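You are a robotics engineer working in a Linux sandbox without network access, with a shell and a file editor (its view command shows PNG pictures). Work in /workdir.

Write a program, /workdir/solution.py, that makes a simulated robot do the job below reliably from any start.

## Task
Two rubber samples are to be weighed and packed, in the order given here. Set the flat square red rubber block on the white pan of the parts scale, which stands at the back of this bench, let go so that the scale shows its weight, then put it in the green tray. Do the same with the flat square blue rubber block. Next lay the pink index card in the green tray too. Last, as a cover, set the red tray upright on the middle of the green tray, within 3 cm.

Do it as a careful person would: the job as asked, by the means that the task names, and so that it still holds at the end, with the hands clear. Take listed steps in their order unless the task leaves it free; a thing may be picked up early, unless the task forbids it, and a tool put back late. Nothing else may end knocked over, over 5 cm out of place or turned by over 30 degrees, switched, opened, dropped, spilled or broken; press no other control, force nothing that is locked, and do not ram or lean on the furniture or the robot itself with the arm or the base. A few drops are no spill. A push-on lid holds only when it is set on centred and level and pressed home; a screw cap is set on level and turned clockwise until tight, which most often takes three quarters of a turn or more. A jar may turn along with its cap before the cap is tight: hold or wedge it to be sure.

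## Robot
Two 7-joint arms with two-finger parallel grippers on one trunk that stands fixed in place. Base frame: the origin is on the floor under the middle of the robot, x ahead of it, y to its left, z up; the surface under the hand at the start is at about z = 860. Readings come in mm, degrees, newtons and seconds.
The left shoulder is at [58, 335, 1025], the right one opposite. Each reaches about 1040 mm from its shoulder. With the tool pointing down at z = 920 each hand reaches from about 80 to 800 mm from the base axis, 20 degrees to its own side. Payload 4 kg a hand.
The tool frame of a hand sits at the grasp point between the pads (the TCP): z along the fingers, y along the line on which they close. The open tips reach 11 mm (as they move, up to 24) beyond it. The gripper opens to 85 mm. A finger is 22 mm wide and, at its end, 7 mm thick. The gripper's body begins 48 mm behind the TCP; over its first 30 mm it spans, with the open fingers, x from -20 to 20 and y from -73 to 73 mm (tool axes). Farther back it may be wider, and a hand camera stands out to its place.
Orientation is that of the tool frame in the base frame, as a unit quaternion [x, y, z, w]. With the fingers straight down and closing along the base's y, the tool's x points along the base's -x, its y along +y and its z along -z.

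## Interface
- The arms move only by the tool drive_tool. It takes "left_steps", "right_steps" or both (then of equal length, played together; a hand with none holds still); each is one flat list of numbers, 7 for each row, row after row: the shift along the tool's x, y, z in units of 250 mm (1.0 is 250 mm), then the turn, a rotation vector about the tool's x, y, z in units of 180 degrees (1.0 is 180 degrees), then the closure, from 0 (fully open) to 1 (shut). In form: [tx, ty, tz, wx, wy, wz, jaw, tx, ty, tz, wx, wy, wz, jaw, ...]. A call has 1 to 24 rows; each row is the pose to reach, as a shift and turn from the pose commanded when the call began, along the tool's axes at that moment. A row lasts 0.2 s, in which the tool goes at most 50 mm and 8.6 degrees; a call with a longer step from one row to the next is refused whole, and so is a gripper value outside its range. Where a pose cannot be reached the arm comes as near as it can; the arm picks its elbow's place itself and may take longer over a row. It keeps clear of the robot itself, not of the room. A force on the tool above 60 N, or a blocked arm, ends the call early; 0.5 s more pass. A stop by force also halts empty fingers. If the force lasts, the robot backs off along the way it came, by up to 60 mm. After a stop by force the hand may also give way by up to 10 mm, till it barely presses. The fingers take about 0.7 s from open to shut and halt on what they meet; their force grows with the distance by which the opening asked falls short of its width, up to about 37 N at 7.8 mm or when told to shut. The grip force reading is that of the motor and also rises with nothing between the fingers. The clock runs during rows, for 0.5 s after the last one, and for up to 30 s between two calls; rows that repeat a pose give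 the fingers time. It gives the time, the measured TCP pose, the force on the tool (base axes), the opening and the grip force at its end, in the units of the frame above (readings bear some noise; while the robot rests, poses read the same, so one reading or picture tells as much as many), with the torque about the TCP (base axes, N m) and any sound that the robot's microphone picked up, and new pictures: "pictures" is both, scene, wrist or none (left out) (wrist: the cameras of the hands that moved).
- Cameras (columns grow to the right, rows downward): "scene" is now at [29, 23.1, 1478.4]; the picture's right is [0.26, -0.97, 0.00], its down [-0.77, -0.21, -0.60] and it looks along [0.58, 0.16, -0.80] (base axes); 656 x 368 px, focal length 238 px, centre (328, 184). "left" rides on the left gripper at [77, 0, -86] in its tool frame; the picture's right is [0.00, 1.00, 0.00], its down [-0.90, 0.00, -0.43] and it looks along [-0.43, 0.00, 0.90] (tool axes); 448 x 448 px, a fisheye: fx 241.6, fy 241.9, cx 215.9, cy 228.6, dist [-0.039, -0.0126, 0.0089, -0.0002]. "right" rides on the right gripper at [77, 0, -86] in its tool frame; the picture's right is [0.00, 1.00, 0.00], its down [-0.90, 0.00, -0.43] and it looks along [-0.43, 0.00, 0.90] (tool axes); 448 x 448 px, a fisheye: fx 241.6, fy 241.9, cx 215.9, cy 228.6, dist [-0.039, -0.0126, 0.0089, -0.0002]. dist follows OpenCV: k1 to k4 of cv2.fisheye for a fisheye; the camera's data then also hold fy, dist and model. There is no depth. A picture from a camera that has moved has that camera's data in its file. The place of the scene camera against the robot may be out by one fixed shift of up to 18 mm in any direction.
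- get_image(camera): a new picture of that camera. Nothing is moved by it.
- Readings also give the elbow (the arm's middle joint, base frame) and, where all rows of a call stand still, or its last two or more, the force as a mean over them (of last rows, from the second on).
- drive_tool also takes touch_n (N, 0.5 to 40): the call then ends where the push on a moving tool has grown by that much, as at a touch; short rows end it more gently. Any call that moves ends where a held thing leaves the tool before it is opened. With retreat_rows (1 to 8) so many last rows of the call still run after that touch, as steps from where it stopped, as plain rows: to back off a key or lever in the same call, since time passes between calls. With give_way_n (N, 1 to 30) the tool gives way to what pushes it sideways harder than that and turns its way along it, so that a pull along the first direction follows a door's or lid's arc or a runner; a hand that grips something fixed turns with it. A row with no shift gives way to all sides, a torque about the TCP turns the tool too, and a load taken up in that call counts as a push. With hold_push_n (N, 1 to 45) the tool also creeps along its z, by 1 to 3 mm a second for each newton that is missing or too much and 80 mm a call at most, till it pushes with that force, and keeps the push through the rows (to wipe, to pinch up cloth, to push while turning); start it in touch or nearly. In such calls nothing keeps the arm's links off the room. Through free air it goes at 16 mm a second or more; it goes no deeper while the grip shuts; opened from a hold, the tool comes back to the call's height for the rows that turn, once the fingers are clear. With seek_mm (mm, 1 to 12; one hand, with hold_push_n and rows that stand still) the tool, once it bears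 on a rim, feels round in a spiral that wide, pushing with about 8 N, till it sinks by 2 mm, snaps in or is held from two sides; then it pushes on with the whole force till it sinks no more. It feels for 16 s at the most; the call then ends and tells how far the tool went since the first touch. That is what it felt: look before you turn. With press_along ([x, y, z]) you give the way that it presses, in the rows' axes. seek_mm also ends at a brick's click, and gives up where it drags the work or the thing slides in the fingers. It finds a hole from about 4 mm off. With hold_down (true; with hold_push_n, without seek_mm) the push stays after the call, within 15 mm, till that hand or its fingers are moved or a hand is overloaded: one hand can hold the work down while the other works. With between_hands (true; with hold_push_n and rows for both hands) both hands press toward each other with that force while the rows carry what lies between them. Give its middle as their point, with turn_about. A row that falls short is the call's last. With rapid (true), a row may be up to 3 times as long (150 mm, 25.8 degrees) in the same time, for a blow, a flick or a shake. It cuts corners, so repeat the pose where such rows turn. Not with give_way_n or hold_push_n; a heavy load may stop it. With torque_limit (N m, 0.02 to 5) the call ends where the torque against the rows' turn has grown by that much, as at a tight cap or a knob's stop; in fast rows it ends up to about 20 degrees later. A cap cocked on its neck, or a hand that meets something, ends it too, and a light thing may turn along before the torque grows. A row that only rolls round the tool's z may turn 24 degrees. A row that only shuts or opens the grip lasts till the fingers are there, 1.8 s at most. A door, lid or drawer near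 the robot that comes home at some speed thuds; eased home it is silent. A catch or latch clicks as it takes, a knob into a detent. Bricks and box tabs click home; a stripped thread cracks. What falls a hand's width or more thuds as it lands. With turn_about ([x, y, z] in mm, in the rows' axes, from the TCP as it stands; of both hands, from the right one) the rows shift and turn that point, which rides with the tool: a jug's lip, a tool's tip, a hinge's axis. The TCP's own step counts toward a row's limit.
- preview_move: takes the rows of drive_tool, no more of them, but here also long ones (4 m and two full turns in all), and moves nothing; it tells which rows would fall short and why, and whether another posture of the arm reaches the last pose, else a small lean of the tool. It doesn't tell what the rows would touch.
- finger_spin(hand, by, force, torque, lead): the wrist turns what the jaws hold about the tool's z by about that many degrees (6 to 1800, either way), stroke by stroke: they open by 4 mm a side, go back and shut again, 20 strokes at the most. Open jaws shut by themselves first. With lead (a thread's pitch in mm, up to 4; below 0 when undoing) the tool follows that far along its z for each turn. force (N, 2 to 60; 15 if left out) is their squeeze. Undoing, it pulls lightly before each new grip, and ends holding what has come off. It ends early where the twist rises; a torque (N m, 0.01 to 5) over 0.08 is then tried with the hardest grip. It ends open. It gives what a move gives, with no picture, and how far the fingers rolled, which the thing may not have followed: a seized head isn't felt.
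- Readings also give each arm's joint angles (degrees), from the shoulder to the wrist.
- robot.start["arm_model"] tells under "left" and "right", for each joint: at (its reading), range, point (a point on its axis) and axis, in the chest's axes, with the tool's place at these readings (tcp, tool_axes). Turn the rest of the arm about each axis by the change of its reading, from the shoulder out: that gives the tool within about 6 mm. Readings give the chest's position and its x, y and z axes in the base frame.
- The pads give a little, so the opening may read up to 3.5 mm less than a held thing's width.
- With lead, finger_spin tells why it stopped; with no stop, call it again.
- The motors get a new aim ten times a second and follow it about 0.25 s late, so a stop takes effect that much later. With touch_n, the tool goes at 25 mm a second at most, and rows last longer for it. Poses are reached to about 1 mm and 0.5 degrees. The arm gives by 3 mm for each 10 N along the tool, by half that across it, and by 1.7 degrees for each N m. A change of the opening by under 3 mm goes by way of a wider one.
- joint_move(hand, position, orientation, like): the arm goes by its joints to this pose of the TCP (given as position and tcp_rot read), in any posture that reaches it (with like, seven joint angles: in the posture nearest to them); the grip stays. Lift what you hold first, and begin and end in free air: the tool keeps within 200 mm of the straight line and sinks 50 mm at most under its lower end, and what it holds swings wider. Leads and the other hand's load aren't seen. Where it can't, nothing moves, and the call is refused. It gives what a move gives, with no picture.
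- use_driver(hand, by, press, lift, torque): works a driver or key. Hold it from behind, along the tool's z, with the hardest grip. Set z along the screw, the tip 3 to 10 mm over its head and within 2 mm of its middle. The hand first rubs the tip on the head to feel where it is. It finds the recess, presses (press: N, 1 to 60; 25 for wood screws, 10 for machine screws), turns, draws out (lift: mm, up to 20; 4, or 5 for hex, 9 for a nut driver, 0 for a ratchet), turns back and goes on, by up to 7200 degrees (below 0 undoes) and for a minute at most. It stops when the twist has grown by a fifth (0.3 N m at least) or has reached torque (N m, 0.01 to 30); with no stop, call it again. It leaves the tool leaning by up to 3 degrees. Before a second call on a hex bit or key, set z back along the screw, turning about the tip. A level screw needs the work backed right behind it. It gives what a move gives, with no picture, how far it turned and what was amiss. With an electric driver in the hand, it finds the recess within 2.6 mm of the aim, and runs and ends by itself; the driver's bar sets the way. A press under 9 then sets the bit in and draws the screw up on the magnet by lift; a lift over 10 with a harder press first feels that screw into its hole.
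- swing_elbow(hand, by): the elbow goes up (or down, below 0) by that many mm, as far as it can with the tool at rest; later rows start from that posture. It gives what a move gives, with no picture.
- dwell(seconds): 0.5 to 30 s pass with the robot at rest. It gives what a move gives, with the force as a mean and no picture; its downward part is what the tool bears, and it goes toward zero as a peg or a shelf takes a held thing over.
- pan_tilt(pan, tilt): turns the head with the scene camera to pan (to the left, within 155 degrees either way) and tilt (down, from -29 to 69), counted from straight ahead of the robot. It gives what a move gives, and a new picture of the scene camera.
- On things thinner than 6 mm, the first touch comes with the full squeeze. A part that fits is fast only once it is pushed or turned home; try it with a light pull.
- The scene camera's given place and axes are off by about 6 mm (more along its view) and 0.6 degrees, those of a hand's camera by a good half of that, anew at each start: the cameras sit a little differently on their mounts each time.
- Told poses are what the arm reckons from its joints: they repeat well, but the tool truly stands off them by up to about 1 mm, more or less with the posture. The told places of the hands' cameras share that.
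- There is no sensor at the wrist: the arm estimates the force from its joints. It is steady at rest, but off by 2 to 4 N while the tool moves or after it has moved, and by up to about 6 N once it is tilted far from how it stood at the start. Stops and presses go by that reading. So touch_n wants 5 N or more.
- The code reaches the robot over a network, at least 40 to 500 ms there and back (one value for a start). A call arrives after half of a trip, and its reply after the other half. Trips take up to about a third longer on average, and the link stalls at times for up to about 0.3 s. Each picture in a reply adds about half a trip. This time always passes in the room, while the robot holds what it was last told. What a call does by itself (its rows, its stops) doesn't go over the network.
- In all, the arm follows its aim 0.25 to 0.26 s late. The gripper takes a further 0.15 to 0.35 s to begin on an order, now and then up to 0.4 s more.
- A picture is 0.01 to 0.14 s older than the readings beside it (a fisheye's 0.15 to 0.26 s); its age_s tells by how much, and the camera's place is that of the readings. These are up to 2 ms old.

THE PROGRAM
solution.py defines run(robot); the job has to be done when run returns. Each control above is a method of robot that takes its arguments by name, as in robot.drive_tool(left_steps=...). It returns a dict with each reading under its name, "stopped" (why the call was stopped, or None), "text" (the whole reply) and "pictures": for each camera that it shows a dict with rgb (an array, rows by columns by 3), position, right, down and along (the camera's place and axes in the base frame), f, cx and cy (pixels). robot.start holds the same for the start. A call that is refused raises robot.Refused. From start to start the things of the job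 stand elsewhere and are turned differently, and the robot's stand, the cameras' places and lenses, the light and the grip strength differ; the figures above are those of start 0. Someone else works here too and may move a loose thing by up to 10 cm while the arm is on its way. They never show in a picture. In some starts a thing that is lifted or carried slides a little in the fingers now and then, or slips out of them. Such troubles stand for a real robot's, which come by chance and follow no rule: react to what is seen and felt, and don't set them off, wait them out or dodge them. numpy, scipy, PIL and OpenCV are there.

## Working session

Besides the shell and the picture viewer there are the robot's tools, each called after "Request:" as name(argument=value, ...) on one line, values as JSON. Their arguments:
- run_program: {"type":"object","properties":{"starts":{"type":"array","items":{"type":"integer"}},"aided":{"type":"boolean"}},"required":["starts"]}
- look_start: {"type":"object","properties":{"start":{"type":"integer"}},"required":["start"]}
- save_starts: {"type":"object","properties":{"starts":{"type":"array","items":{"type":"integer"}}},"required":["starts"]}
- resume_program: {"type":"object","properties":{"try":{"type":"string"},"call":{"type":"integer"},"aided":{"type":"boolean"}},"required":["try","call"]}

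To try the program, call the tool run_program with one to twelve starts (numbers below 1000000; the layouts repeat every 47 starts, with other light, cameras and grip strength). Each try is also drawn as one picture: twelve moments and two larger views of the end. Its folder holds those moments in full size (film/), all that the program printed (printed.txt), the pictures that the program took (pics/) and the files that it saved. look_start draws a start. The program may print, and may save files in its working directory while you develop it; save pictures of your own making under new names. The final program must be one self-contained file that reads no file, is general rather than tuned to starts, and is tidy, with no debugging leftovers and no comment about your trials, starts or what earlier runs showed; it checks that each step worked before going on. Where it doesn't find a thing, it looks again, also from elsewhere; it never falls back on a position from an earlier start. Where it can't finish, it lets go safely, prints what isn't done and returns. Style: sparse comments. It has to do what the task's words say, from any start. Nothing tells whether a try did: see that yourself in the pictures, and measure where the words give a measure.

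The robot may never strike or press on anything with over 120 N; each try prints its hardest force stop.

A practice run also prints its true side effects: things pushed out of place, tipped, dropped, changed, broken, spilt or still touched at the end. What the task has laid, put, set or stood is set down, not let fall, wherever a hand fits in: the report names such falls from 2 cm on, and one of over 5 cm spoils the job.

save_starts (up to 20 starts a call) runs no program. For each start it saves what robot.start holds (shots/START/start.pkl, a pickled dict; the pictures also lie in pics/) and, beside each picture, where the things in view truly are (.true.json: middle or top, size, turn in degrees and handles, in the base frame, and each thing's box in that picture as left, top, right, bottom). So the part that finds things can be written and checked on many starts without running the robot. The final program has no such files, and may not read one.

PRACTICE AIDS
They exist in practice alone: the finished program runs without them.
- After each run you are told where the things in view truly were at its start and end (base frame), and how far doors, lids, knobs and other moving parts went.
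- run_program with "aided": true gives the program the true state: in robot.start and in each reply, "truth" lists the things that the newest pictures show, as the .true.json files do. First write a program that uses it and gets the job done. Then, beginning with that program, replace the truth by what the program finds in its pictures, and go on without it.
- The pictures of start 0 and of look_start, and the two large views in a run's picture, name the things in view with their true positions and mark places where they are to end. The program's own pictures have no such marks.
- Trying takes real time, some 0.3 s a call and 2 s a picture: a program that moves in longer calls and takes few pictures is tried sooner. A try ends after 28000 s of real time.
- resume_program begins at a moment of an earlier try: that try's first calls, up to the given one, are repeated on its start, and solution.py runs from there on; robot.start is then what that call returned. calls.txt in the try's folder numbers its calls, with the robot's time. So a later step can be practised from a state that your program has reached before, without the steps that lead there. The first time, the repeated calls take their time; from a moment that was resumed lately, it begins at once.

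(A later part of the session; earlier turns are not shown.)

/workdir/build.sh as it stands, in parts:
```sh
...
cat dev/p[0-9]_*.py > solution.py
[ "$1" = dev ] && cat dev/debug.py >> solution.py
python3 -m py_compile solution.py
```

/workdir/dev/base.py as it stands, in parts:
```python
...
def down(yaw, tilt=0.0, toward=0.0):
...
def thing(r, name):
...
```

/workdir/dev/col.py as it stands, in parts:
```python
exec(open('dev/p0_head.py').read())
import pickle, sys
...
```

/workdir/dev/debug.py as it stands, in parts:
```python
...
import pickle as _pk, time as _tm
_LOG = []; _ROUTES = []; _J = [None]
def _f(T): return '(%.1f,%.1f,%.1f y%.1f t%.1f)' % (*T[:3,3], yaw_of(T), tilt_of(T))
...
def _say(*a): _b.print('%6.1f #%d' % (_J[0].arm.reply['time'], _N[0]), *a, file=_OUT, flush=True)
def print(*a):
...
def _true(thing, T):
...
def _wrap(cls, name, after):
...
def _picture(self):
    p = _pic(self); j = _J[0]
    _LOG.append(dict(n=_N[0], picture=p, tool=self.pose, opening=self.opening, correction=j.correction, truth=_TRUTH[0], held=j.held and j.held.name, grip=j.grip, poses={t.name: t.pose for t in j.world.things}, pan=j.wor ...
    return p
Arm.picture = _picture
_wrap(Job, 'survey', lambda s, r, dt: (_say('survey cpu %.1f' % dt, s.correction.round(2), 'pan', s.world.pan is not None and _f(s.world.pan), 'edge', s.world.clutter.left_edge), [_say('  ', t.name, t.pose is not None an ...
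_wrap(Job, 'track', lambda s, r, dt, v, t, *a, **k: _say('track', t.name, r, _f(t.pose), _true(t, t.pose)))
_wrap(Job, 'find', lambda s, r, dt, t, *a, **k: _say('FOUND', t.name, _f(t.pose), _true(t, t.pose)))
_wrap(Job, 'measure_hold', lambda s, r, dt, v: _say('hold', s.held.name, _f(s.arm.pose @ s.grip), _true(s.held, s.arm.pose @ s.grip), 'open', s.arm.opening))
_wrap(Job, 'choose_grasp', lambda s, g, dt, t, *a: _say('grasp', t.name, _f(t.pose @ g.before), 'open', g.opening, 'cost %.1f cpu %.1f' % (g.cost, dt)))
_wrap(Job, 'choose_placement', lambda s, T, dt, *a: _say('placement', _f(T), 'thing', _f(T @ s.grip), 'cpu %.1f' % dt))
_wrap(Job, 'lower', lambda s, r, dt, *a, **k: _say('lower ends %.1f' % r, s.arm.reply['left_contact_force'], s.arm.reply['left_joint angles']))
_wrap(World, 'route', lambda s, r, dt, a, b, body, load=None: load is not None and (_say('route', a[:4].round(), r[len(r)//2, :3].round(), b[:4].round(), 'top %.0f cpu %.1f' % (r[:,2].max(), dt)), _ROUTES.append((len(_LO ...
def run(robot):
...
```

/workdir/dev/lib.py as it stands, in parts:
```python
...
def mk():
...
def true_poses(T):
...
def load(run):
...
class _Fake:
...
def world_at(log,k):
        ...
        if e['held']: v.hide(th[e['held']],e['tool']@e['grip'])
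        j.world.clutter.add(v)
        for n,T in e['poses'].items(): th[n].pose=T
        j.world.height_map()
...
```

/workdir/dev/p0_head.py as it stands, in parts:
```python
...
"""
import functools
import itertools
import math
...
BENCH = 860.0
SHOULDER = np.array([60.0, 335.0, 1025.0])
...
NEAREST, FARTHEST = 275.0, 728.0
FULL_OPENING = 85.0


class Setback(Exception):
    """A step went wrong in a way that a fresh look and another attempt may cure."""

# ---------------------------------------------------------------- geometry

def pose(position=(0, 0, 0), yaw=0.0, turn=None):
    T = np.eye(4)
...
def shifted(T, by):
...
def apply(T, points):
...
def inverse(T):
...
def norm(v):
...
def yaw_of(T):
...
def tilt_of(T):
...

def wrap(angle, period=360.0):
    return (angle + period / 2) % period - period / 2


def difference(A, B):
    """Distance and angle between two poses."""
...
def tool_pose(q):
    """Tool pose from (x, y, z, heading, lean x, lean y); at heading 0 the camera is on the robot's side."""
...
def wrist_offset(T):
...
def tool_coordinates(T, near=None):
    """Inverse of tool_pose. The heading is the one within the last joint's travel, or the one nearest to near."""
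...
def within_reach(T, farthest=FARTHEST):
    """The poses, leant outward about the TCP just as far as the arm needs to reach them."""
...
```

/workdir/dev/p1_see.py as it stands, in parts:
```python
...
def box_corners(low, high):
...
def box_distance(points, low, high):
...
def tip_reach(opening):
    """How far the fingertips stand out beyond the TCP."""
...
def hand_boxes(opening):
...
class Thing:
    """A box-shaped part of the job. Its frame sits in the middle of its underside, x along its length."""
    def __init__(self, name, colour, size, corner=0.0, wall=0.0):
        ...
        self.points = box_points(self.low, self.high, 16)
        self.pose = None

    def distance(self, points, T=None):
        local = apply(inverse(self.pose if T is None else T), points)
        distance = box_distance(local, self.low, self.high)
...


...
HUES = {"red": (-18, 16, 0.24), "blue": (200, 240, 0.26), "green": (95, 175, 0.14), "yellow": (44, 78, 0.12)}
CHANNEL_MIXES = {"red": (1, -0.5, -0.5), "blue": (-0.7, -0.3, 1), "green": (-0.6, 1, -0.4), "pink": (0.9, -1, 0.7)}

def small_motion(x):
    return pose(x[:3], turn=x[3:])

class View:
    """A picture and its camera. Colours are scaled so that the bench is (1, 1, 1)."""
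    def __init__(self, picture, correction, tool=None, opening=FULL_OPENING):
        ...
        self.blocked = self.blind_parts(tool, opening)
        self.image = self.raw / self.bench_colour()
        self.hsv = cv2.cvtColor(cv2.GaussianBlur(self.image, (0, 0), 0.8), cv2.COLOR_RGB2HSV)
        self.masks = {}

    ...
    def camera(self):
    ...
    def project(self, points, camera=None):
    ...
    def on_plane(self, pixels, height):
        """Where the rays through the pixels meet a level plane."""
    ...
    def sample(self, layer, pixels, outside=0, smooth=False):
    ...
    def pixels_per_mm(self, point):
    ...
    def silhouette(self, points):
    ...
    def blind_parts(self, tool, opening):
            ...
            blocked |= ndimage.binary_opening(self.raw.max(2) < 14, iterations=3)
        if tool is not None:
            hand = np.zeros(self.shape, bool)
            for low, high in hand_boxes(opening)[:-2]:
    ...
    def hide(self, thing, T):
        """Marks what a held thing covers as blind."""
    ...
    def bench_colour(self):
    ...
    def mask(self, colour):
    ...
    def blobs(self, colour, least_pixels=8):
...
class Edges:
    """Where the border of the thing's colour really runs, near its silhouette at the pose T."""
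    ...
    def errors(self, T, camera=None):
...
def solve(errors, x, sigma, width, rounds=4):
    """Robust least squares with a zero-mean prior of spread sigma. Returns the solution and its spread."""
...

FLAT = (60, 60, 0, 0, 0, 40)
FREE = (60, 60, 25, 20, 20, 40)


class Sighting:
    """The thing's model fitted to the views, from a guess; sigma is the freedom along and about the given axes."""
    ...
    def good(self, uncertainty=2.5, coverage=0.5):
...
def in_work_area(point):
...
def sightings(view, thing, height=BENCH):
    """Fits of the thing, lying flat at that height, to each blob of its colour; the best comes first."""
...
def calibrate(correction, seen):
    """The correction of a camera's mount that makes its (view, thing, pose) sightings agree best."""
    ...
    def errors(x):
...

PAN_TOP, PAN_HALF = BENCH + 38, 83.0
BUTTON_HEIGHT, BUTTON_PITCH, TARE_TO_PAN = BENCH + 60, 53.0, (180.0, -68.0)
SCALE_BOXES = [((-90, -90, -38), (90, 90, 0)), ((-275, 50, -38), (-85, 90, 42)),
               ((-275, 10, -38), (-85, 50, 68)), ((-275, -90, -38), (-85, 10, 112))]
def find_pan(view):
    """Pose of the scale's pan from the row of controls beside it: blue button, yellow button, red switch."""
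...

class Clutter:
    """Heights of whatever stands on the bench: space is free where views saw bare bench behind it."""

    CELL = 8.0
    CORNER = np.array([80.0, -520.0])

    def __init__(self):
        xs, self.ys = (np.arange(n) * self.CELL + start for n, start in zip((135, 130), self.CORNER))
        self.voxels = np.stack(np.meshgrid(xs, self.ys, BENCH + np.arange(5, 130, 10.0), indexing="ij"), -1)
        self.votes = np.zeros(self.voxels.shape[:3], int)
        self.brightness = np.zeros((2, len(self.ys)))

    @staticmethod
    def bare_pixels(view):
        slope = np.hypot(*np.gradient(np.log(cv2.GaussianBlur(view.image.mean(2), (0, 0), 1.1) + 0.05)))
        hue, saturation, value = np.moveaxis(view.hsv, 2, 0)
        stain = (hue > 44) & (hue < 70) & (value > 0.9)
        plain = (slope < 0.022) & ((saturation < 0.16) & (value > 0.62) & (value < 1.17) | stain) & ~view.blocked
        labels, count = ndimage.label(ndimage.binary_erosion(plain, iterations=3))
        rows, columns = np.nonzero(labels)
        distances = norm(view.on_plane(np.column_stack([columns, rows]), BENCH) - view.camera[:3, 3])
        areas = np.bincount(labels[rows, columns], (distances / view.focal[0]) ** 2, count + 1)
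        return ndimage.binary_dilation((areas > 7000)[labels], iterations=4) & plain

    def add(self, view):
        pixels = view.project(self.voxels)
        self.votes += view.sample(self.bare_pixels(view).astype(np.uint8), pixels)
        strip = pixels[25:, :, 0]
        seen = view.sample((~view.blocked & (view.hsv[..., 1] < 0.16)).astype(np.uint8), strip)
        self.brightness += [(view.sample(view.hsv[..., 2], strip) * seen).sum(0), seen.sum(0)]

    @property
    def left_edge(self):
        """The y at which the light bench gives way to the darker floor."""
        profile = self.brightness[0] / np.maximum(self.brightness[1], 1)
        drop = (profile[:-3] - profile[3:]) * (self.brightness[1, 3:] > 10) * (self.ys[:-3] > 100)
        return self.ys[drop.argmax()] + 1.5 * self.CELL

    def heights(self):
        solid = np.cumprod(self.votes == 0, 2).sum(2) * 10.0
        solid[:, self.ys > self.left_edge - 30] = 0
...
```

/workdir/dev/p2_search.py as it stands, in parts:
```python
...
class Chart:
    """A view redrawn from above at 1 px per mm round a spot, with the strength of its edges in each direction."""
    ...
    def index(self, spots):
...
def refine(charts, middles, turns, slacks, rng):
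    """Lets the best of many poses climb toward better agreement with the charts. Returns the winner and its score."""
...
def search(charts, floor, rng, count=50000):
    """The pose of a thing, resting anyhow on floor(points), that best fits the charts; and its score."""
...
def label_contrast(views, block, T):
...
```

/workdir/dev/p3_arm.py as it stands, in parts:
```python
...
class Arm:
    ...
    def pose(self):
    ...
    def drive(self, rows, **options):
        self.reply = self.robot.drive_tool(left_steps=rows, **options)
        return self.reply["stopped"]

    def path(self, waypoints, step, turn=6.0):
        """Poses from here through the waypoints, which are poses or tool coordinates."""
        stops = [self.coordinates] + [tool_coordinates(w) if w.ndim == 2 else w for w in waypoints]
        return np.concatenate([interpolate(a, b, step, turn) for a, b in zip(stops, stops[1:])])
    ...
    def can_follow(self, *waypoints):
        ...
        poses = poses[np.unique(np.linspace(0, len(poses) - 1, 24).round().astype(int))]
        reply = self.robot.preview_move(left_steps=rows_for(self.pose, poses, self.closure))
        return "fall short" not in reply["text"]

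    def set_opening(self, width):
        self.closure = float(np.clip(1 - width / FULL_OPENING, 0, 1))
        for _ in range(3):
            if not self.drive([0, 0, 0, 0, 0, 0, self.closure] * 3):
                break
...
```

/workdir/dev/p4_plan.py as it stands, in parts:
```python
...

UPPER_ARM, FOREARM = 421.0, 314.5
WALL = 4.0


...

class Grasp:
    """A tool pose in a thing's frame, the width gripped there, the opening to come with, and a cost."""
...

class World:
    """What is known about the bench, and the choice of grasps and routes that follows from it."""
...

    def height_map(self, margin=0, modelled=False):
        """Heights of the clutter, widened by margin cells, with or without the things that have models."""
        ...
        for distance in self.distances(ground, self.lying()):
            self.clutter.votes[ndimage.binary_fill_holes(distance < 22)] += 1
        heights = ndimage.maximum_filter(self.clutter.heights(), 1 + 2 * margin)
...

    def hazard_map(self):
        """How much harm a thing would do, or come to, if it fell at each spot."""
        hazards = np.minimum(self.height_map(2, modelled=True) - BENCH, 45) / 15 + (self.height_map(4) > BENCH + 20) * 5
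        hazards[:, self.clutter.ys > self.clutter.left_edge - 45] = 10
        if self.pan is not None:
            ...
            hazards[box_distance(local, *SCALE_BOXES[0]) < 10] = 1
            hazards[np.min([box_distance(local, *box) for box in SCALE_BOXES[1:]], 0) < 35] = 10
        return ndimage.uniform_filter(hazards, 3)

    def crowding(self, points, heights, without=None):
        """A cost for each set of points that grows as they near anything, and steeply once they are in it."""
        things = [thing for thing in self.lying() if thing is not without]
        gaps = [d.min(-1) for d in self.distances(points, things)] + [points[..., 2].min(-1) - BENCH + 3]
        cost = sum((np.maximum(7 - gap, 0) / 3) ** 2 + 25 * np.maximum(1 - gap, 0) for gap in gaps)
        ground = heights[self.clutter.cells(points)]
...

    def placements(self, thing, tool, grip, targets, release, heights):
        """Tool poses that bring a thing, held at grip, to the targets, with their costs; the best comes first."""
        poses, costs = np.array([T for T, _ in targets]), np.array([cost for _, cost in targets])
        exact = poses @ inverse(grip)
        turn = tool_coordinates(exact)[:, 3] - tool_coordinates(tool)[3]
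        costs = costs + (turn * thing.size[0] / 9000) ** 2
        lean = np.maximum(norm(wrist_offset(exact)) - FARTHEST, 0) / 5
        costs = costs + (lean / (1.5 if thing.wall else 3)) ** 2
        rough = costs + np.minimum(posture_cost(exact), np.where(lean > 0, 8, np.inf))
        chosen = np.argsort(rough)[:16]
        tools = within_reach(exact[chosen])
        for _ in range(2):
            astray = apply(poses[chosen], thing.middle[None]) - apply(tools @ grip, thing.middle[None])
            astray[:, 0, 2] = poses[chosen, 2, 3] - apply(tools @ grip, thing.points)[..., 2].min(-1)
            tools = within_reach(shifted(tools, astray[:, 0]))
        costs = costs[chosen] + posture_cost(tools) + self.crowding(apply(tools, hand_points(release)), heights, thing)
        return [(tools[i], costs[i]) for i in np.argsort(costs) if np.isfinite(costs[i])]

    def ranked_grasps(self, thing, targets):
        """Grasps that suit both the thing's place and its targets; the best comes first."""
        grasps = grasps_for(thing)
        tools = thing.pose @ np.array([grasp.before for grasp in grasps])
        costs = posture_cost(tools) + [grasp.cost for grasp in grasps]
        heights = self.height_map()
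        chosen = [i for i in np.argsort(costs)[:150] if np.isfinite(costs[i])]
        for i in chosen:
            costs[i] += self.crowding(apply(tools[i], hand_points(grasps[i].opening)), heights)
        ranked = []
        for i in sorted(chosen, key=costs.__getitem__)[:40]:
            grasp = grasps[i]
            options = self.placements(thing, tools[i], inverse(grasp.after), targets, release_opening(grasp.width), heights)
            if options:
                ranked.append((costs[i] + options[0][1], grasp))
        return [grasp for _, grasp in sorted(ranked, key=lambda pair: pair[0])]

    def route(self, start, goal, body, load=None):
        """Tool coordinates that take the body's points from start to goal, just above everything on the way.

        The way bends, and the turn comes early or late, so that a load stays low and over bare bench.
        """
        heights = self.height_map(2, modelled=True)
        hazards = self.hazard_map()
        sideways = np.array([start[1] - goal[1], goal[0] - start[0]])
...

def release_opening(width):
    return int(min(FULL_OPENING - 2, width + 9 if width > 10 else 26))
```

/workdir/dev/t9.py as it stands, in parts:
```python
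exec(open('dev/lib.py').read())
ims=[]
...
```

```bash
cd /workdir && python3 - <<'E'
p='dev/p1_see.py'; s=open(p).read()
a=s.index("class Clutter:")
s=s[:a]+'''class Clutter:
    """Heights of whatever stands on the bench: space is free where views saw bare bench behind it."""

    CELL = 8.0
    CORNER = np.array([80.0, -520.0])
    EDGE_YS = np.arange(120, 500, 2.0)

    def __init__(self):
        xs, self.ys = (np.arange(n) * self.CELL + start for n, start in zip((135, 130), self.CORNER))
        self.voxels = np.stack(np.meshgrid(xs, self.ys, BENCH + np.arange(5, 130, 10.0), indexing="ij"), -1)
        self.seen, self.bare = np.zeros((2, *self.voxels.shape[:3]), int)
        self.cleared = np.zeros(self.voxels.shape[:2], bool)
        self.edge_votes = np.zeros(len(self.EDGE_YS) - 1)

    @staticmethod
    def bare_pixels(view):
        slope = np.hypot(*np.gradient(np.log(cv2.GaussianBlur(view.image.mean(2), (0, 0), 1.1) + 0.05)))
        hue, saturation, value = np.moveaxis(view.hsv, 2, 0)
        stain = (hue > 44) & (hue < 70) & (value > 0.9)
        plain = (slope < 0.022) & ((saturation < 0.16) & (value > 0.62) & (value < 1.17) | stain) & ~view.blocked
        labels, count = ndimage.label(ndimage.binary_erosion(plain, iterations=3))
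        rows, columns = np.nonzero(labels)
        distances = norm(view.on_plane(np.column_stack([columns, rows]), BENCH) - view.camera[:3, 3])
        areas = np.bincount(labels[rows, columns], (distances / view.focal[0]) ** 2, count + 1)
        return ndimage.binary_dilation((areas > 7000)[labels], iterations=4) & plain

    def add(self, view):
        pixels = view.project(self.voxels)
        self.bare += view.sample(self.bare_pixels(view), pixels)
        self.seen += view.sample(~view.blocked & (view.hsv[..., 1] < 0.16) & (view.hsv[..., 2] > 0.85), pixels)

    def add_edge(self, view):
        """Collects evidence for where the light bench gives way to the darker floor on the left."""
        strip = np.stack(np.meshgrid(np.arange(280, 900, 8.0), self.EDGE_YS, [BENCH], indexing="ij"), -1)[:, :, 0]
        pixels = view.project(strip)
        usable = view.sample(~view.blocked & (view.hsv[..., 1] < 0.16), pixels) & (strip[..., 1] > view.camera[1, 3])
        falls = -np.diff(view.sample(view.hsv[..., 2], pixels, smooth=True), axis=1)
        self.edge_votes += (np.clip(falls, -0.1, 0.1) * (usable[:, 1:] & usable[:, :-1])).sum(0)

    @property
    def left_edge(self):
        return self.EDGE_YS[ndimage.gaussian_filter1d(self.edge_votes, 1).argmax()] + 1

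    def heights(self):
        solid = np.cumprod(self.bare <= 0.3 * self.seen, 2).sum(2) * 10.0
        solid[self.cleared] = solid[:, self.ys > self.left_edge - 30] = 0
        return BENCH + ndimage.grey_opening(solid, size=(3, 3))

    def cells(self, points):
        cells = np.round((points[..., :2] - self.CORNER) / self.CELL).astype(int)
        return tuple(np.moveaxis(np.clip(cells, 0, np.array(self.cleared.shape) - 1), -1, 0))


'''
s=s.replace('''PAN_TOP, PAN_HALF =''','''def align(view, things):
    """Corrects the view's camera so that things whose poses are known fall on their outlines."""
    for span in 30, 15, 8, 5:
        edges = [(thing, Edges(view, thing, thing.pose, span)) for thing in things]
        view.correction[:], _ = solve(
            lambda x: np.concatenate([e.errors(thing.pose, view.told @ small_motion(x)) for thing, e in edges]),
            view.correction, (12, 12, 12, 0.6, 0.6, 0.6), max(0.6, span / 12))


PAN_TOP, PAN_HALF =''')
s=s.replace('''        self.image = self.raw / self.bench_colour()
''','''        self.white = self.bench_colour()
        self.image = self.raw / self.white
''')
s=s.replace('''        if tool is not None:
            hand = np''','''        if tool is not None and self.distortion is None:
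            for box in hand_boxes(opening):
                blocked |= self.silhouette(apply(tool, box_corners(*box)))
        elif tool is not None:
            hand = np''')
s=s.replace('''FLAT = (60, 60, 0, 0, 0, 40)
FREE = (60, 60, 25, 20, 20, 40)
''','''FLAT = (60, 60, 0, 0, 0, 40)
''').replace('''"pink": (0.9, -1, 0.7)}

def''','''"pink": (0.9, -1, 0.7)}


def''')
open(p,'w').write(s)
p='dev/p4_plan.py'; s=open(p).read()
s=s.replace("self.clutter.votes[ndimage.binary_fill_holes(distance < 22)] += 1","self.clutter.cleared |= ndimage.binary_fill_holes(distance < 22)")
open(p,'w').write(s)
p='dev/lib.py'; s=open(p).read()
s=s.replace("        j.world.clutter.add(v)\n","        j.world.clutter.add(v); j.world.clutter.add_edge(v)\n")
open(p,'w').write(s)
E
python3 dev/t9.py 009_start0 009_start13 009_start19 009_start41 009_start44 009_start18 | cut -c1-200
cat > dev/t15.py <<'E'
exec(open('dev/lib.py').read())
E=[]; cone=[]
for s in range(47):
    d=pickle.load(open(f'shots/{s}/start.pkl','rb')); P=true_poses(truth(s)); th=mk()
    for t in th: t.pose=P[t.name]
    v=View(d['pictures']['scene'],np.zeros(6),measured_pose(d,'left'))
    align(v,[t for t in th if t is not th[2]])
    f=sightings(v,th[2])
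    c=Clutter(); c.add(v); c.add_edge(v); h=c.heights()
    cone.append([int(h[c.cells(np.array(t['centre']))]-BENCH) for t in truth(s) if t['name']=='nose cone'])
    if not f: print(s,'none',v.white); continue
    e=(inverse(th[2].pose)@f[0].pose); row=[*e[:2,3],wrap(yaw_of(e),180)]; E.append(row)
    if not f[0].good() or np.abs(row).max()>2.5: print(s,np.array(row),'%.2f %.2f %.1f'%(f[0].support,f[0].coverage,f[0].uncertainty),v.white)
E=np.array(E); print(np.median(np.abs(E),0),np.percentile(np.abs(E),90,0)); print(cone)
E
python3 dev/t15.py
```

```text
009_start0 rubb 90/90 nose 90/100 | rubb 90/90 nose 90/100 | 315.0
009_start13 nose 130/130 rubb 90/90 serv 20/40 | nose 130/130 rubb 80/80 serv 20/40 | 317.0
009_start19 nose 0/0 rubb 80/80 serv 40/40 | nose 0/0 rubb 50/80 serv 30/30 | 319.0
009_start41 nose 130/130 rubb 90/90 | nose 130/130 rubb 40/40 | 317.0
009_start44 nose 80/100 rubb 90/100 | nose 80/100 rubb 90/100 | 265.0
009_start18 nose 130/130 rubb 80/100 | nose 130/130 rubb 80/80 | 267.0
1 [-3.6  -0.52 -0.5 ] 0.74 0.74 0.9 [238. 232. 223.]
4 [ 2.7   1.29 -0.97] 1.00 1.00 0.8 [172. 178. 179.]
7 [ 2.85 -1.28  0.02] 0.97 0.97 0.6 [204. 201. 201.]
14 [-2.65  0.59 -0.03] 0.98 0.98 0.6 [189. 186. 180.]
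15 [-3.25 -0.37  0.07] 1.00 1.00 0.8 [227. 211. 198.]
19 [-1.06  2.98  0.45] 1.00 1.00 0.7 [209. 203. 193.]
21 [0.37 2.54 0.21] 1.00 1.00 0.8 [191. 184. 179.]
24 [ 2.66 -0.47  0.22] 1.00 1.00 0.7 [234. 228. 224.]
26 [-0.75 -2.5  -0.12] 1.00 1.00 0.8 [211. 207. 201.]
27 [ 2.66  3.35 -0.11] 0.96 0.89 1.0 [157. 155. 151.]
40 [-0.34  2.54 -0.27] 1.00 1.00 0.9 [185. 182. 174.]
[1.21 1.24 0.19] [2.66 2.39 0.51]
[[110], [100], [130], [110], [110], [110], [110], [130], [110], [100], [100], [130], [110], [130], [130], [110], [100], [110], [100], [110], [130], [130], [120], [130], [130], [100], [130], [130], [130], [110], [110], [110], [130], [130], [130], [130], [110], [110], [110], [120], [110], [110], [110], [130], [110], [130], [100]]
```

View /workdir/dev/m.png

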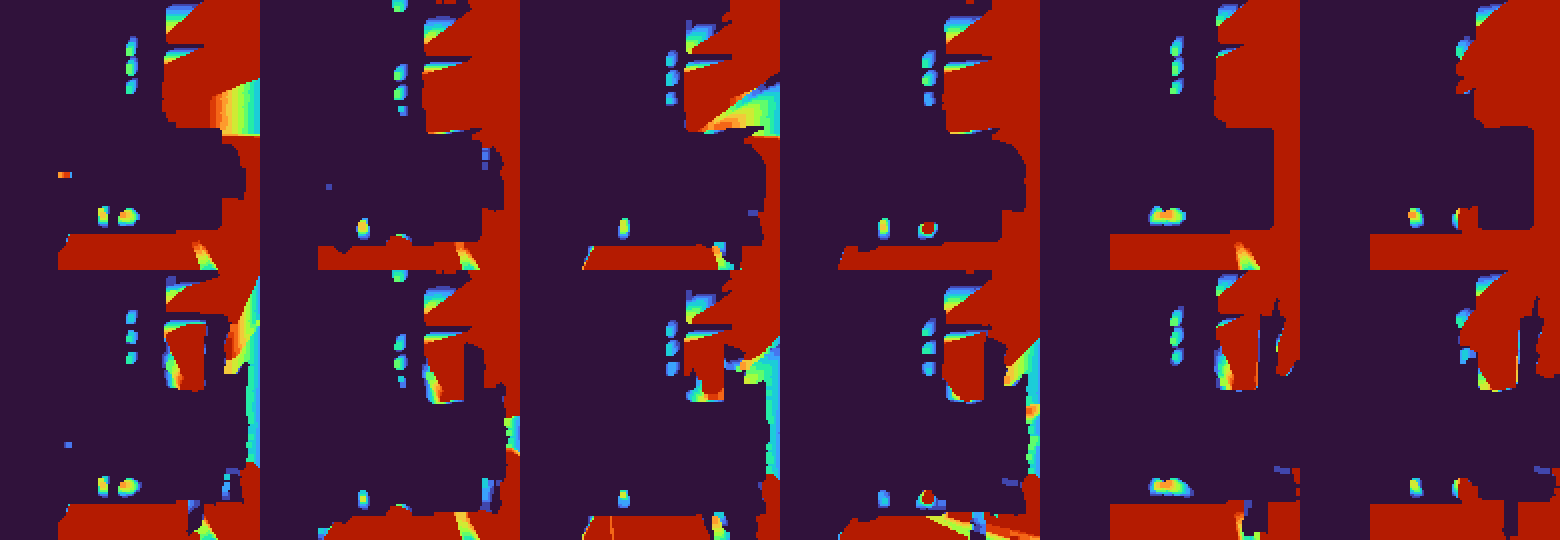

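```bash
cd /workdir && cp -r dev dev_backup_1 && python3 - <<'E'
p='dev/p1_see.py'; s=open(p).read()
s=s.replace('''        solid = np.cumprod(self.bare <= 0.3 * self.seen, 2).sum(2) * 10.0
        solid[self.cleared] = solid[:, self.ys > self.left_edge - 30] = 0
        return BENCH + ndimage.grey_opening(solid, size=(3, 3))
''','''        solid = self.bare <= 0.3 * self.seen
        footing = solid[:, :, 0] & solid[:, :, 1] & ~self.cleared & (self.ys < self.left_edge - 30)
        footing = ndimage.binary_opening(footing, np.ones((3, 3)))
        columns = ndimage.grey_closing(solid.astype(np.uint8), size=(1, 1, 5))
        return BENCH + ndimage.grey_opening(np.cumprod(columns, 2).sum(2) * 10.0 * footing, size=(2, 2))
''')
open(p,'w').write(s)

p='dev/p0_head.py'; s=open(p).read()
s=s.replace('''FULL_OPENING = 85.0
''','''FULL_OPENING = 85.0
WALL = 4.0
UP = np.array([0.0, 0.0, 1.0])
''')
s=s.replace('''def wrap(angle''','''def upward(across):
    """The direction nearest to straight up that is square to the given one."""
    up = UP - across[2] * across
    return up / norm(up)


def wrap(angle''')
s=s.replace('''        self.pose = None

    def distance''','''        self.pose = self.last_spot = None
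        self.views = []  # the views that show it, when it had to be searched for

    @property
    def level(self):
        return self.pose[2, 2] > 0.999

    def flipped(self, T):
        return T @ pose(self.size * UP, turn=(180, 0, 0))

    def lies_within(self, frame, half_size):
        return (np.abs(apply(inverse(frame) @ self.pose, self.vertices)[:, :2]) < half_size).all()

    def distance''')
s=s.replace('''    def distance(self, points, T=None):
        local = apply(inverse(self.pose if T is None else T), points)''','''    def distance(self, points):
        local = apply(inverse(self.pose), points)''')
open(p,'w').write(s)

p='dev/p3_arm.py'; s=open(p).read()
s=s.replace('''        self.reply = self.robot.drive_tool(left_steps=rows, **options)
        return self.reply["stopped"]
''','''        try:
            self.reply = self.robot.drive_tool(left_steps=rows, **options)
        except self.robot.Refused as refusal:
            raise Setback(f"a move was refused ({refusal})")
        return self.reply["stopped"]
''')
s=s.replace('''        reply = self.robot.preview_move(left_steps=rows_for(self.pose, poses, self.closure))
        return "fall short" not in reply["text"]
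''','''        try:
            return "fall short" not in self.robot.preview_move(left_steps=rows_for(self.pose, poses, self.closure))["text"]
        except self.robot.Refused:
            return False
''')
open(p,'w').write(s)

p='dev/p4_plan.py'; s=open(p).read()
s=s.replace("WALL = 4.0\n","")
a=s.index("class Grasp:"); b=s.index("class World:")
s=s[:a]+'''# Tool poses in the thing's frame before and after the fingers close; a flush grasp has the fingertips on the bench.
Grasp = collections.namedtuple("Grasp", "before after width opening cost flush", defaults=[False])


def pinch(tips, closing, tilt, width):
    """The tool pose whose fingers close along that line and end at that point, leant about the line by tilt."""
    up = upward(closing)
    ahead, c, s = np.cross(up, closing), math.cos(math.radians(tilt)), math.sin(math.radians(tilt))
    T = np.eye(4)
    T[:3, :3] = np.column_stack([c * ahead + s * up, closing, s * ahead - c * up])
    return shifted(T, tips + 9 * s * ahead + 11 * abs(s) * up - tip_reach(width) * T[:3, 2])


def tray_grasps(tray):
    """Pinches on a wall."""
    for side, half in zip((0, 90, 180, 270), tuple(tray.high[1::-1]) * 2):
        for sign, tilt, along, opening in itertools.product((1, -1), (-12, 0, 12, 24, 34), (-25, 0, 25), (30, 18)):
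            tips = np.array([along, half - tray.wall / 2, tray.size[2] - 25])
            T = pose(yaw=side) @ pinch(tips, np.array([0.0, sign, 0]), tilt, tray.wall)
            yield Grasp(T, T, tray.wall, opening, (side % 180 > 0) + (along / 12) ** 2 + (tilt / 20) ** 2 + (opening < 30))


def card_grasps(card):
    """Pinches across the width. Only a deep one is secure, and that needs room below the card."""
    width = card.size[1]
    for closing in np.array([[0.0, 1, 0], [0, -1, 0]]):
        for tilt, along, depth in itertools.product((-10, 0, 10, 18), (-53, -40, -25, 0, 25, 40, 53), (12, 6)):
            T = pinch(np.array([along, 0, -depth]), closing, tilt, width)
            yield Grasp(T, T, width, FULL_OPENING, (along / 40) ** 2 + (tilt / 15) ** 2 + 12 * (depth < 12))
        for along in -25, -12, 0, 12, 25:
            T = pinch(np.array([along, 0, 0]), closing, 0, width)
            yield Grasp(T, T, width, FULL_OPENING, (along / 12) ** 2, True)


def block_grasps(block):
    """Pinches on two opposite faces, however the block lies. A skew one turns the block as the fingers close."""
    to_block, middle = inverse(block.pose), apply(block.pose, block.middle)
    room = middle[2] - apply(block.pose, block.points)[:, 2].min() - 2.5
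    for axis, sign in itertools.product(range(3), (1, -1)):
        closing, width = sign * block.pose[:3, axis], block.size[axis]
        if abs(closing[2]) > 0.65:
            continue
        deepest = min(10, room - abs(closing[2]) * (width / 2 + 12))
        if block.level:
            skews = (-24, -18, -12, -6, 6, 12, 18, 24)
            styles = [(deepest, 0, 22, 0), (deepest, 0, 10, 2)] + [(deepest, s, 26, 1.5 * abs(s)) for s in skews]
        else:
            styles = [(deepest - less, 0, spare, less / 2 + 2 * (spare < 20) + 8 * (axis == 2))
                      for less in (0, 8, 15, 21) for spare in (22, 10) if less < room + deepest - 5]
        for (depth, skew, spare, cost), tilt in itertools.product(styles, BLOCK_TILTS):
            before, after = (to_block @ pinch(middle - depth * upward(closing), line, tilt, width)
                             for line in (apply(pose(yaw=skew), closing), closing))
            yield Grasp(before, after, width, int(width + spare), cost)


def release_opening(width):
    return int(min(FULL_OPENING - 2, width + (9 if width > 30 else 22)))


'''+s[b:s.index("def release_opening")].rstrip()+"\n\n\n"
s=s.replace("UPPER_ARM, FOREARM = 421.0, 314.5\n","UPPER_ARM, FOREARM = 421.0, 314.5\nBLOCK_TILTS = (-35, -28, -20, -10, 0, 10, 17, 24, 30, 36, 42, 47, 52, 57, 61)\n")
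s=s.replace('''    def height_map(self''','''    def floor(self, points):
        """The height at which something small would come to rest at each point."""
        def over(frame, half_size):
            return (np.abs(apply(inverse(frame), points)[..., :2]) < half_size).all(-1)

        levels = [BENCH + over(self.pan, PAN_HALF) * (PAN_TOP - BENCH)]
        levels += [over(thing.pose, thing.high[:2]) * (thing.pose[2, 3] + (thing.wall or thing.size[2]))
                   for thing in self.lying() if thing.level]
        return np.max(levels, 0)

    def height_map(self''')
s=s.replace('''    def hazard_map(self):
        """How much harm a thing would do, or come to, if it fell at each spot."""
        hazards = np.minimum(self.height_map(2, modelled=True) - BENCH, 45) / 15 + (self.height_map(4) > BENCH + 20) * 5
''','''    def hazard_map(self):
        """How much harm a thing would do, or come to, if it fell at each spot."""
        hazards = np.minimum(self.height_map(2, modelled=True) - BENCH, 45) / 8 + (self.height_map(4) > BENCH + 20) * 5
''').replace("self.clutter.left_edge - 45] = 10","self.clutter.left_edge - 45] = 15").replace("0) < 35] = 10","0) < 35] = 15")
s=s.replace('''    def crowding(self''','''    def clear_spots(self, near, count=6):
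        """Spots of bare bench with room round them, and their costs."""
        spots = self.clutter.voxels[:, :, 0, :2].reshape(-1, 2)
        room = ndimage.distance_transform_edt(self.hazard_map() < 0.1).ravel() * Clutter.CELL
        costs = (np.maximum(60 - room, 0) / 12) ** 2 + norm(spots - near) / 200 + (norm(spots - (560, 100)) / 150) ** 2
        for _ in range(count):
            best = costs.argmin()
            yield spots[best], costs[best]
            costs = costs + 1000 * (norm(spots - spots[best]) < 60)

    def crowding(self''')
s=s.replace('''        gaps = [d.min(-1) for d in self.distances(points, things)] + [points[..., 2].min(-1) - BENCH + 3]
''','''        off_bench = np.maximum(points[..., 2] - BENCH + 3, points[..., 1] - self.clutter.left_edge - 2)
        gaps = [d.min(-1) for d in self.distances(points, things) + [off_bench]]
''')
a=s.index("    def placements("); b=s.index("    def route(")
s=s[:a]+'''    def placements(self, thing, tool, grip, targets, release, heights):
        """Tool poses that bring a thing, held at grip, to the targets, with their costs; the best comes first."""
        poses, costs = targets
        exact = poses @ inverse(grip)
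        turn = tool_coordinates(exact)[:, 3] - tool_coordinates(tool)[3]
        lean = np.maximum(norm(wrist_offset(exact)) - FARTHEST, 0) / 5
        costs = costs + (turn * thing.size[0] / 9000) ** 2 + (lean / (1.5 if thing.wall else 3)) ** 2
        costs = costs + 1000 * ((tilt_of(exact) > 63) | (exact[:, 2, 2] > 0))
        camera_drop = np.maximum(-exact[:, 2, 0] - 0.55, 0) * 100
        chosen = np.argsort(costs + camera_drop + np.minimum(posture_cost(exact), np.where(lean > 0, 8, np.inf)))[:24]
        tools = within_reach(exact[chosen])
        for _ in range(2):
            astray = apply(poses[chosen], thing.middle[None]) - apply(tools @ grip, thing.middle[None])
            astray[:, 0, 2] = poses[chosen, 2, 3] - apply(tools @ grip, thing.points)[..., 2].min(-1)
            tools = within_reach(shifted(tools, astray[:, 0]))
        costs = costs[chosen] + posture_cost(tools) + self.crowding(apply(tools, hand_points(release)), heights, thing)
        return [(costs[i], tools[i]) for i in np.argsort(costs) if costs[i] < 1000]

    def ranked_grasps(self, thing, grasps, targets):
        """Grasps that suit both the thing's place and its targets, with their costs."""
        tools = thing.pose @ np.array([grasp.before for grasp in grasps])
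        costs = posture_cost(tools) + [grasp.cost for grasp in grasps]
        heights = self.height_map()
        chosen = [i for i in np.argsort(costs)[:400] if np.isfinite(costs[i])]
        for i in chosen:
            costs[i] += self.crowding(apply(tools[i], hand_points(grasps[i].opening)), heights)
        ranked = []
        for i in sorted(chosen, key=costs.__getitem__)[:200]:
            if len(ranked) > 4 and costs[i] > min(cost for cost, _ in ranked):
                break
            grasp = grasps[i]
            options = self.placements(thing, tools[i], inverse(grasp.after), targets, release_opening(grasp.width), heights)
            if options:
                ranked.append((costs[i] + options[0][0], grasp))
        return ranked

'''+s[b:]
s=s.replace('''    def route(self, start, goal, body, load=None):
        """Tool coordinates that take the body's points from start to goal, just above everything on the way.

        The way bends, and the turn comes early or late, so that a load stays low and over bare bench.
        """
        heights = self.height_map(2, modelled=True)
''','''    def route(self, start, goal, body, load, lowest):
        """Tool coordinates that take the body's points from start to goal, just above everything and above lowest.

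        The way bends, and the turn comes early or late, so that a load stays low and over bare bench.
        """
        heights = np.maximum(self.height_map(2, modelled=True), lowest)
''')
open(p,'w').write(s)
p='dev/p0_head.py'; s=open(p).read()
s=s.replace("import functools\n","import collections\nimport functools\n")
open(p,'w').write(s)
E
cat > dev/p5_job.py <<'E'
# ---------------------------------------------------------------- the robot's skills

# Tool coordinates from which the hand camera sees the whole work area, from all sides.
VANTAGES = np.array([[380, 170, 1090, 70, 0, 0], [400, -110, 1100, 150, 0, 0], [330, 100, 1060, 245, 0, 0],
                     [560, 60, 1080, 215, 15, 0], [780, 130, 1040, 160, 35, 0]], float)
SCALE_VANTAGES = np.array([[330, -150, 1090, 120, 0, 0], [380, -230, 1100, 190, 0, 0], [300, -60, 1100, 90, 0, 0]], float)


class Worker:
    """Keeps track of the things, picks them up and sets them down."""

    def __init__(self, robot):
        self.robot = robot
        self.arm = Arm(robot)
        self.red_block = Thing("red block", "red", (44, 44, 16), corner=1)
        self.blue_block = Thing("blue block", "blue", (44, 44, 16), corner=1)
        self.card = Thing("index card", "pink", (127, 76, 2))
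        self.green_tray = Thing("green tray", "green", (150, 120, 35), corner=6, wall=WALL)
        self.red_tray = Thing("red tray", "red", (150, 120, 35), corner=6, wall=WALL)
        self.blocks = self.red_block, self.blue_block
        self.world = World([*self.blocks, self.card, self.green_tray, self.red_tray])
        self.packed = {}  # what lies in the green tray, and where
        self.hand_correction, self.head_correction = np.zeros(6), np.zeros(6)
        self.dazzled = False  # the hand camera is too bright to tell pale things from the bench
        self.held = self.grasp = self.grip = self.source = None
        self.rng = np.random.default_rng(0)

    # ---- looking

    def hand_view(self):
        return View(self.arm.picture(), self.hand_correction, self.arm.pose, self.arm.opening)

    def head_view(self):
        picture = self.robot.get_image(camera="scene")["pictures"]["scene"]
        view = View(picture, self.head_correction, self.arm.pose, self.arm.opening)
        if self.held:
            view.hide(self.held, self.arm.pose @ self.grip)
        return view

    def survey(self):
        """Looks over the bench from several sides, which also calibrates the cameras."""
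        self.arm.park_right_hand()
        self.robot.pan_tilt(pan=5, tilt=52)
        self.arm.set_opening(FULL_OPENING)
        views, head_views = [], []
        for vantage in VANTAGES:
            self.arm.move(vantage)
            views.append(self.hand_view())
            if not head_views or views[0].white[1] > GLARE:
                head_views.append(self.head_view())
        self.dazzled = views[0].white[1] > max(GLARE, head_views[0].white[1])
        things = [thing for thing in self.world.things if not self.washed_out(thing)]
        for _ in range(2):
            seen = [(fit.score * min(view.pixels_per_mm(fit.pose[:3, 3]), 0.7), view, thing, fit.pose)
                    for view in views for thing in things
                    for fit in sightings(view, thing)[:1] if fit.good(coverage=0.6)]
            self.hand_correction[:] = calibrate(self.hand_correction, [item[1:] for item in seen])
        for _, _, thing, T in sorted(seen, key=lambda item: item[0]):
            self.record(thing, T)
        align(head_views, self.world.lying())
        for view in head_views if self.dazzled else views:
            self.world.clutter.add(view)
        for view in views:
            self.world.clutter.add_edge(view)
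        if self.dazzled:
            self.resight(self.card, head_views, 0.6)
        self.locate_pan(views)
        for thing in self.world.things:
            if thing.pose is None:
                self.find(thing)

    def locate_pan(self, views):
        for vantage in [*SCALE_VANTAGES, None]:
            pans = [(view.pixels_per_mm(T[:3, 3]), T) for view in views for T in [find_pan(view)] if T is not None]
            if pans:
                self.world.pan = max(pans, key=lambda item: item[0])[1]
                return
            if vantage is not None:
                self.arm.move(vantage)
                views = [self.hand_view(), self.head_view()]
        raise Setback("the scale is not to be seen")

    def washed_out(self, thing):
        return self.dazzled and thing is self.card

    def look(self):
        """A view from the hand. It also checks the hold on a held thing, and notices things that were moved."""
        view = self.hand_view()
        if self.held:
            self.measure_hold(view)
            view.hide(self.held, self.arm.pose @ self.grip)
        self.world.clutter.add(self.head_view() if self.dazzled else view)
        self.world.clutter.add_edge(view)
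        for thing in self.world.lying():
            pixels = view.project(apply(thing.pose, thing.points))
            bare = view.sample(~view.blocked & (view.mask(thing.colour) == 0), pixels).mean()
            if bare > 0.3 and thing.level and thing not in self.packed and not self.washed_out(thing):
                self.resight(thing, [view], 0.7)
        return view

    def look_from(self, station):
        self.travel(station, descend=False)
        return self.look()

    def above(self, spot, height, roll=0.0):
        heading = math.degrees(math.atan2(spot[1] - SHOULDER[1], spot[0] - SHOULDER[0])) + 180 + roll
        outward = spot[:2] - SHOULDER[:2]
        spot = SHOULDER[:2] + outward * max(1, NEAREST / norm(outward))
        return tool_coordinates(within_reach(tool_pose([*spot, BENCH + height, heading, 0, 0])))

    def measure_hold(self, view):
        tool, thing = self.arm.pose, self.held
        self.check_hold()
        if self.washed_out(thing):
            return
        fits = []
        for sigma, spans in ((4, 1.5, 3, 2, 3, 2), (8, 4, 2)), ((15, 3, 12, 10, 20, 10), (25, 15, 8, 4, 2)):
            fits.append(Sighting([view], thing, tool @ self.grip, sigma, spans, tool[:3, :3]))
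            if fits[-1].support > 0.8:
                break
        best = max(fits, key=lambda fit: fit.support)
        if best.support > 0.6:
            self.grip = inverse(tool) @ best.pose

    def check_hold(self):
        if self.held and self.arm.opening < self.grasp.width - min(5, self.grasp.width * 0.7):
            thing, self.held = self.held, None
            thing.last_spot = (self.arm.pose @ self.grip)[:2, 3]
            raise Setback(f"the {thing.name} slipped out of the fingers")

    def record(self, thing, T):
        thing.pose, thing.last_spot = T, T[:2, 3]
        if thing is self.green_tray:
            for content, place in self.packed.items():
                self.record(content, T @ place)

    def resight(self, thing, views, coverage):
        """Looks in the views for a thing that lies level, not far from where it was; tells whether it was seen."""
        height = BENCH if thing.pose is None else thing.pose[2, 3]
        fits = [fit for view in views for fit in sightings(view, thing, height) if fit.good(4, coverage)
                and (thing.pose is None or norm(fit.pose[:2, 3] - thing.last_spot) < 150)]
        if fits:
            T = max(fits, key=lambda fit: fit.score).pose
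            if thing.pose is None or norm(T[:2, 3] - thing.last_spot) > 8:
                turns = 0 if thing.pose is None else round(float(yaw_of(thing.pose) - yaw_of(T)) / thing.period)
                self.record(thing, T @ pose(yaw=turns * thing.period))
                thing.views = []
        return bool(fits)

    def track(self, view, thing, coverage=0.35):
        """Refines a thing's pose from a view; tells whether it was seen there."""
        if self.washed_out(thing):
            view, coverage = self.head_view(), 0.2
        if thing.level:
            fit = Sighting([view], thing, thing.pose, spans=(12, 6, 3, 2))
            if fit.good(4 if self.washed_out(thing) else 2.5, coverage):
                if not self.washed_out(thing) or not self.near(thing, fit.pose, 5):
                    self.record(thing, fit.pose)
                return True
        if not thing.views:
            return False
        charts = self.charts(thing.views + [view], thing, thing.last_spot)
        middles, turns = np.tile(apply(thing.pose, thing.middle), (10, 1)), np.tile(thing.pose[:3, :3], (10, 1, 1))
        T, _ = refine(charts, middles, turns, (1, 0), self.rng)
        scores = [chart.scores(apply(T, thing.middle)[None], T[None, :3, :3])[0] for chart in charts]
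        if scores[-1] < 0.35 * np.mean(scores[:-1]):
            return False
        self.record(thing, thing.pose @ pose((inverse(thing.pose) @ T)[:3, 3] * (1, 1, 0)) if thing.level else T)
        return True

    @staticmethod
    def near(thing, expected, distance):
        moved, turned = difference(thing.pose, expected)
        return moved < distance and turned < distance

    # ---- searching

    def charts(self, views, thing, spot):
        lookalikes = [self.red_tray] if thing is self.red_block and self.red_tray.pose is not None else []
        return [Chart(view, thing, spot, lookalikes) for view in views]

    def candidates(self, view, thing):
        """Spots where a patch of the thing's colour might be, or hide, the thing."""
        largest = self.red_tray if thing is self.red_block else thing
        for contour in view.blobs(thing.colour):
            spot, sides, _ = cv2.minAreaRect(view.on_plane(contour, BENCH + 15)[:, :2].astype(np.float32))
            on_console = any(box_distance(apply(inverse(self.world.pan), np.array([*spot, BENCH + 15])), *box) < 0
                             for box in SCALE_BOXES[1:])
            if in_work_area(spot) and spot[1] < self.world.clutter.left_edge + 30 and not on_console \
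                    and 0.2 * np.prod(thing.size[:2]) < np.prod(sides) < 3 * np.prod(largest.size[:2]):
                yield np.array(spot)

    def examine(self, thing, spot):
        """Looks at a spot from three sides. Returns the score, the pose and the views of the best fit there."""
        height = 115 + thing.size[0] / 3
        views = [self.look_from(self.above(spot, height + more, roll)) for more, roll in ((0, -50), (40, 0), (0, 50))]
        for tray in self.green_tray, self.red_tray:
            if tray.pose is not None and norm(tray.last_spot - spot) < 150:
                self.track(views[1], tray, 0.5)
        T, score = search(self.charts(views, thing, spot), self.world.floor, self.rng)
        if T is not None and self.world.height_map()[self.world.clutter.cells(apply(T, thing.middle))] > BENCH + 15:
            score *= 0.6
        return score, T, views

    def find(self, thing):
        """Searches for a thing that may lie anyhow: first where it was last, then all over the bench."""
        last = VANTAGES[3, :2] if thing.last_spot is None else thing.last_spot
        thing.pose, thing.views = None, []
        self.packed.pop(thing, None)
        if not self.held:
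            self.arm.set_opening(FULL_OPENING)
        tried, best = [], (0.27, None, None)
        for station in [self.above(last, 200), *sorted(VANTAGES, key=lambda v: norm(v[:2] - last)), None]:
            view = self.look_from(station) if station is not None else self.head_view()
            if self.washed_out(thing):
                if self.find_from_head(thing):
                    return
                continue
            for spot in sorted(self.candidates(view, thing), key=lambda spot: norm(spot - last)):
                if best[0] < 0.5 and len(tried) < 5 and all(norm(spot - other) > 50 for other in tried):
                    tried.append(spot)
                    best = max(best, self.examine(thing, spot), key=lambda found: found[0])
            if best[0] >= 0.5:
                break
        if best[1] is None:
            raise Setback(f"the {thing.name} is not to be seen")
        self.adopt(thing, *best[1:])

    def find_from_head(self, thing):
        view = self.head_view()
        for height in BENCH + WALL + self.red_block.size[2], BENCH:
            for fit in sightings(view, thing, height):
                inside = norm(fit.pose[:2, 3] - self.green_tray.last_spot) < 30
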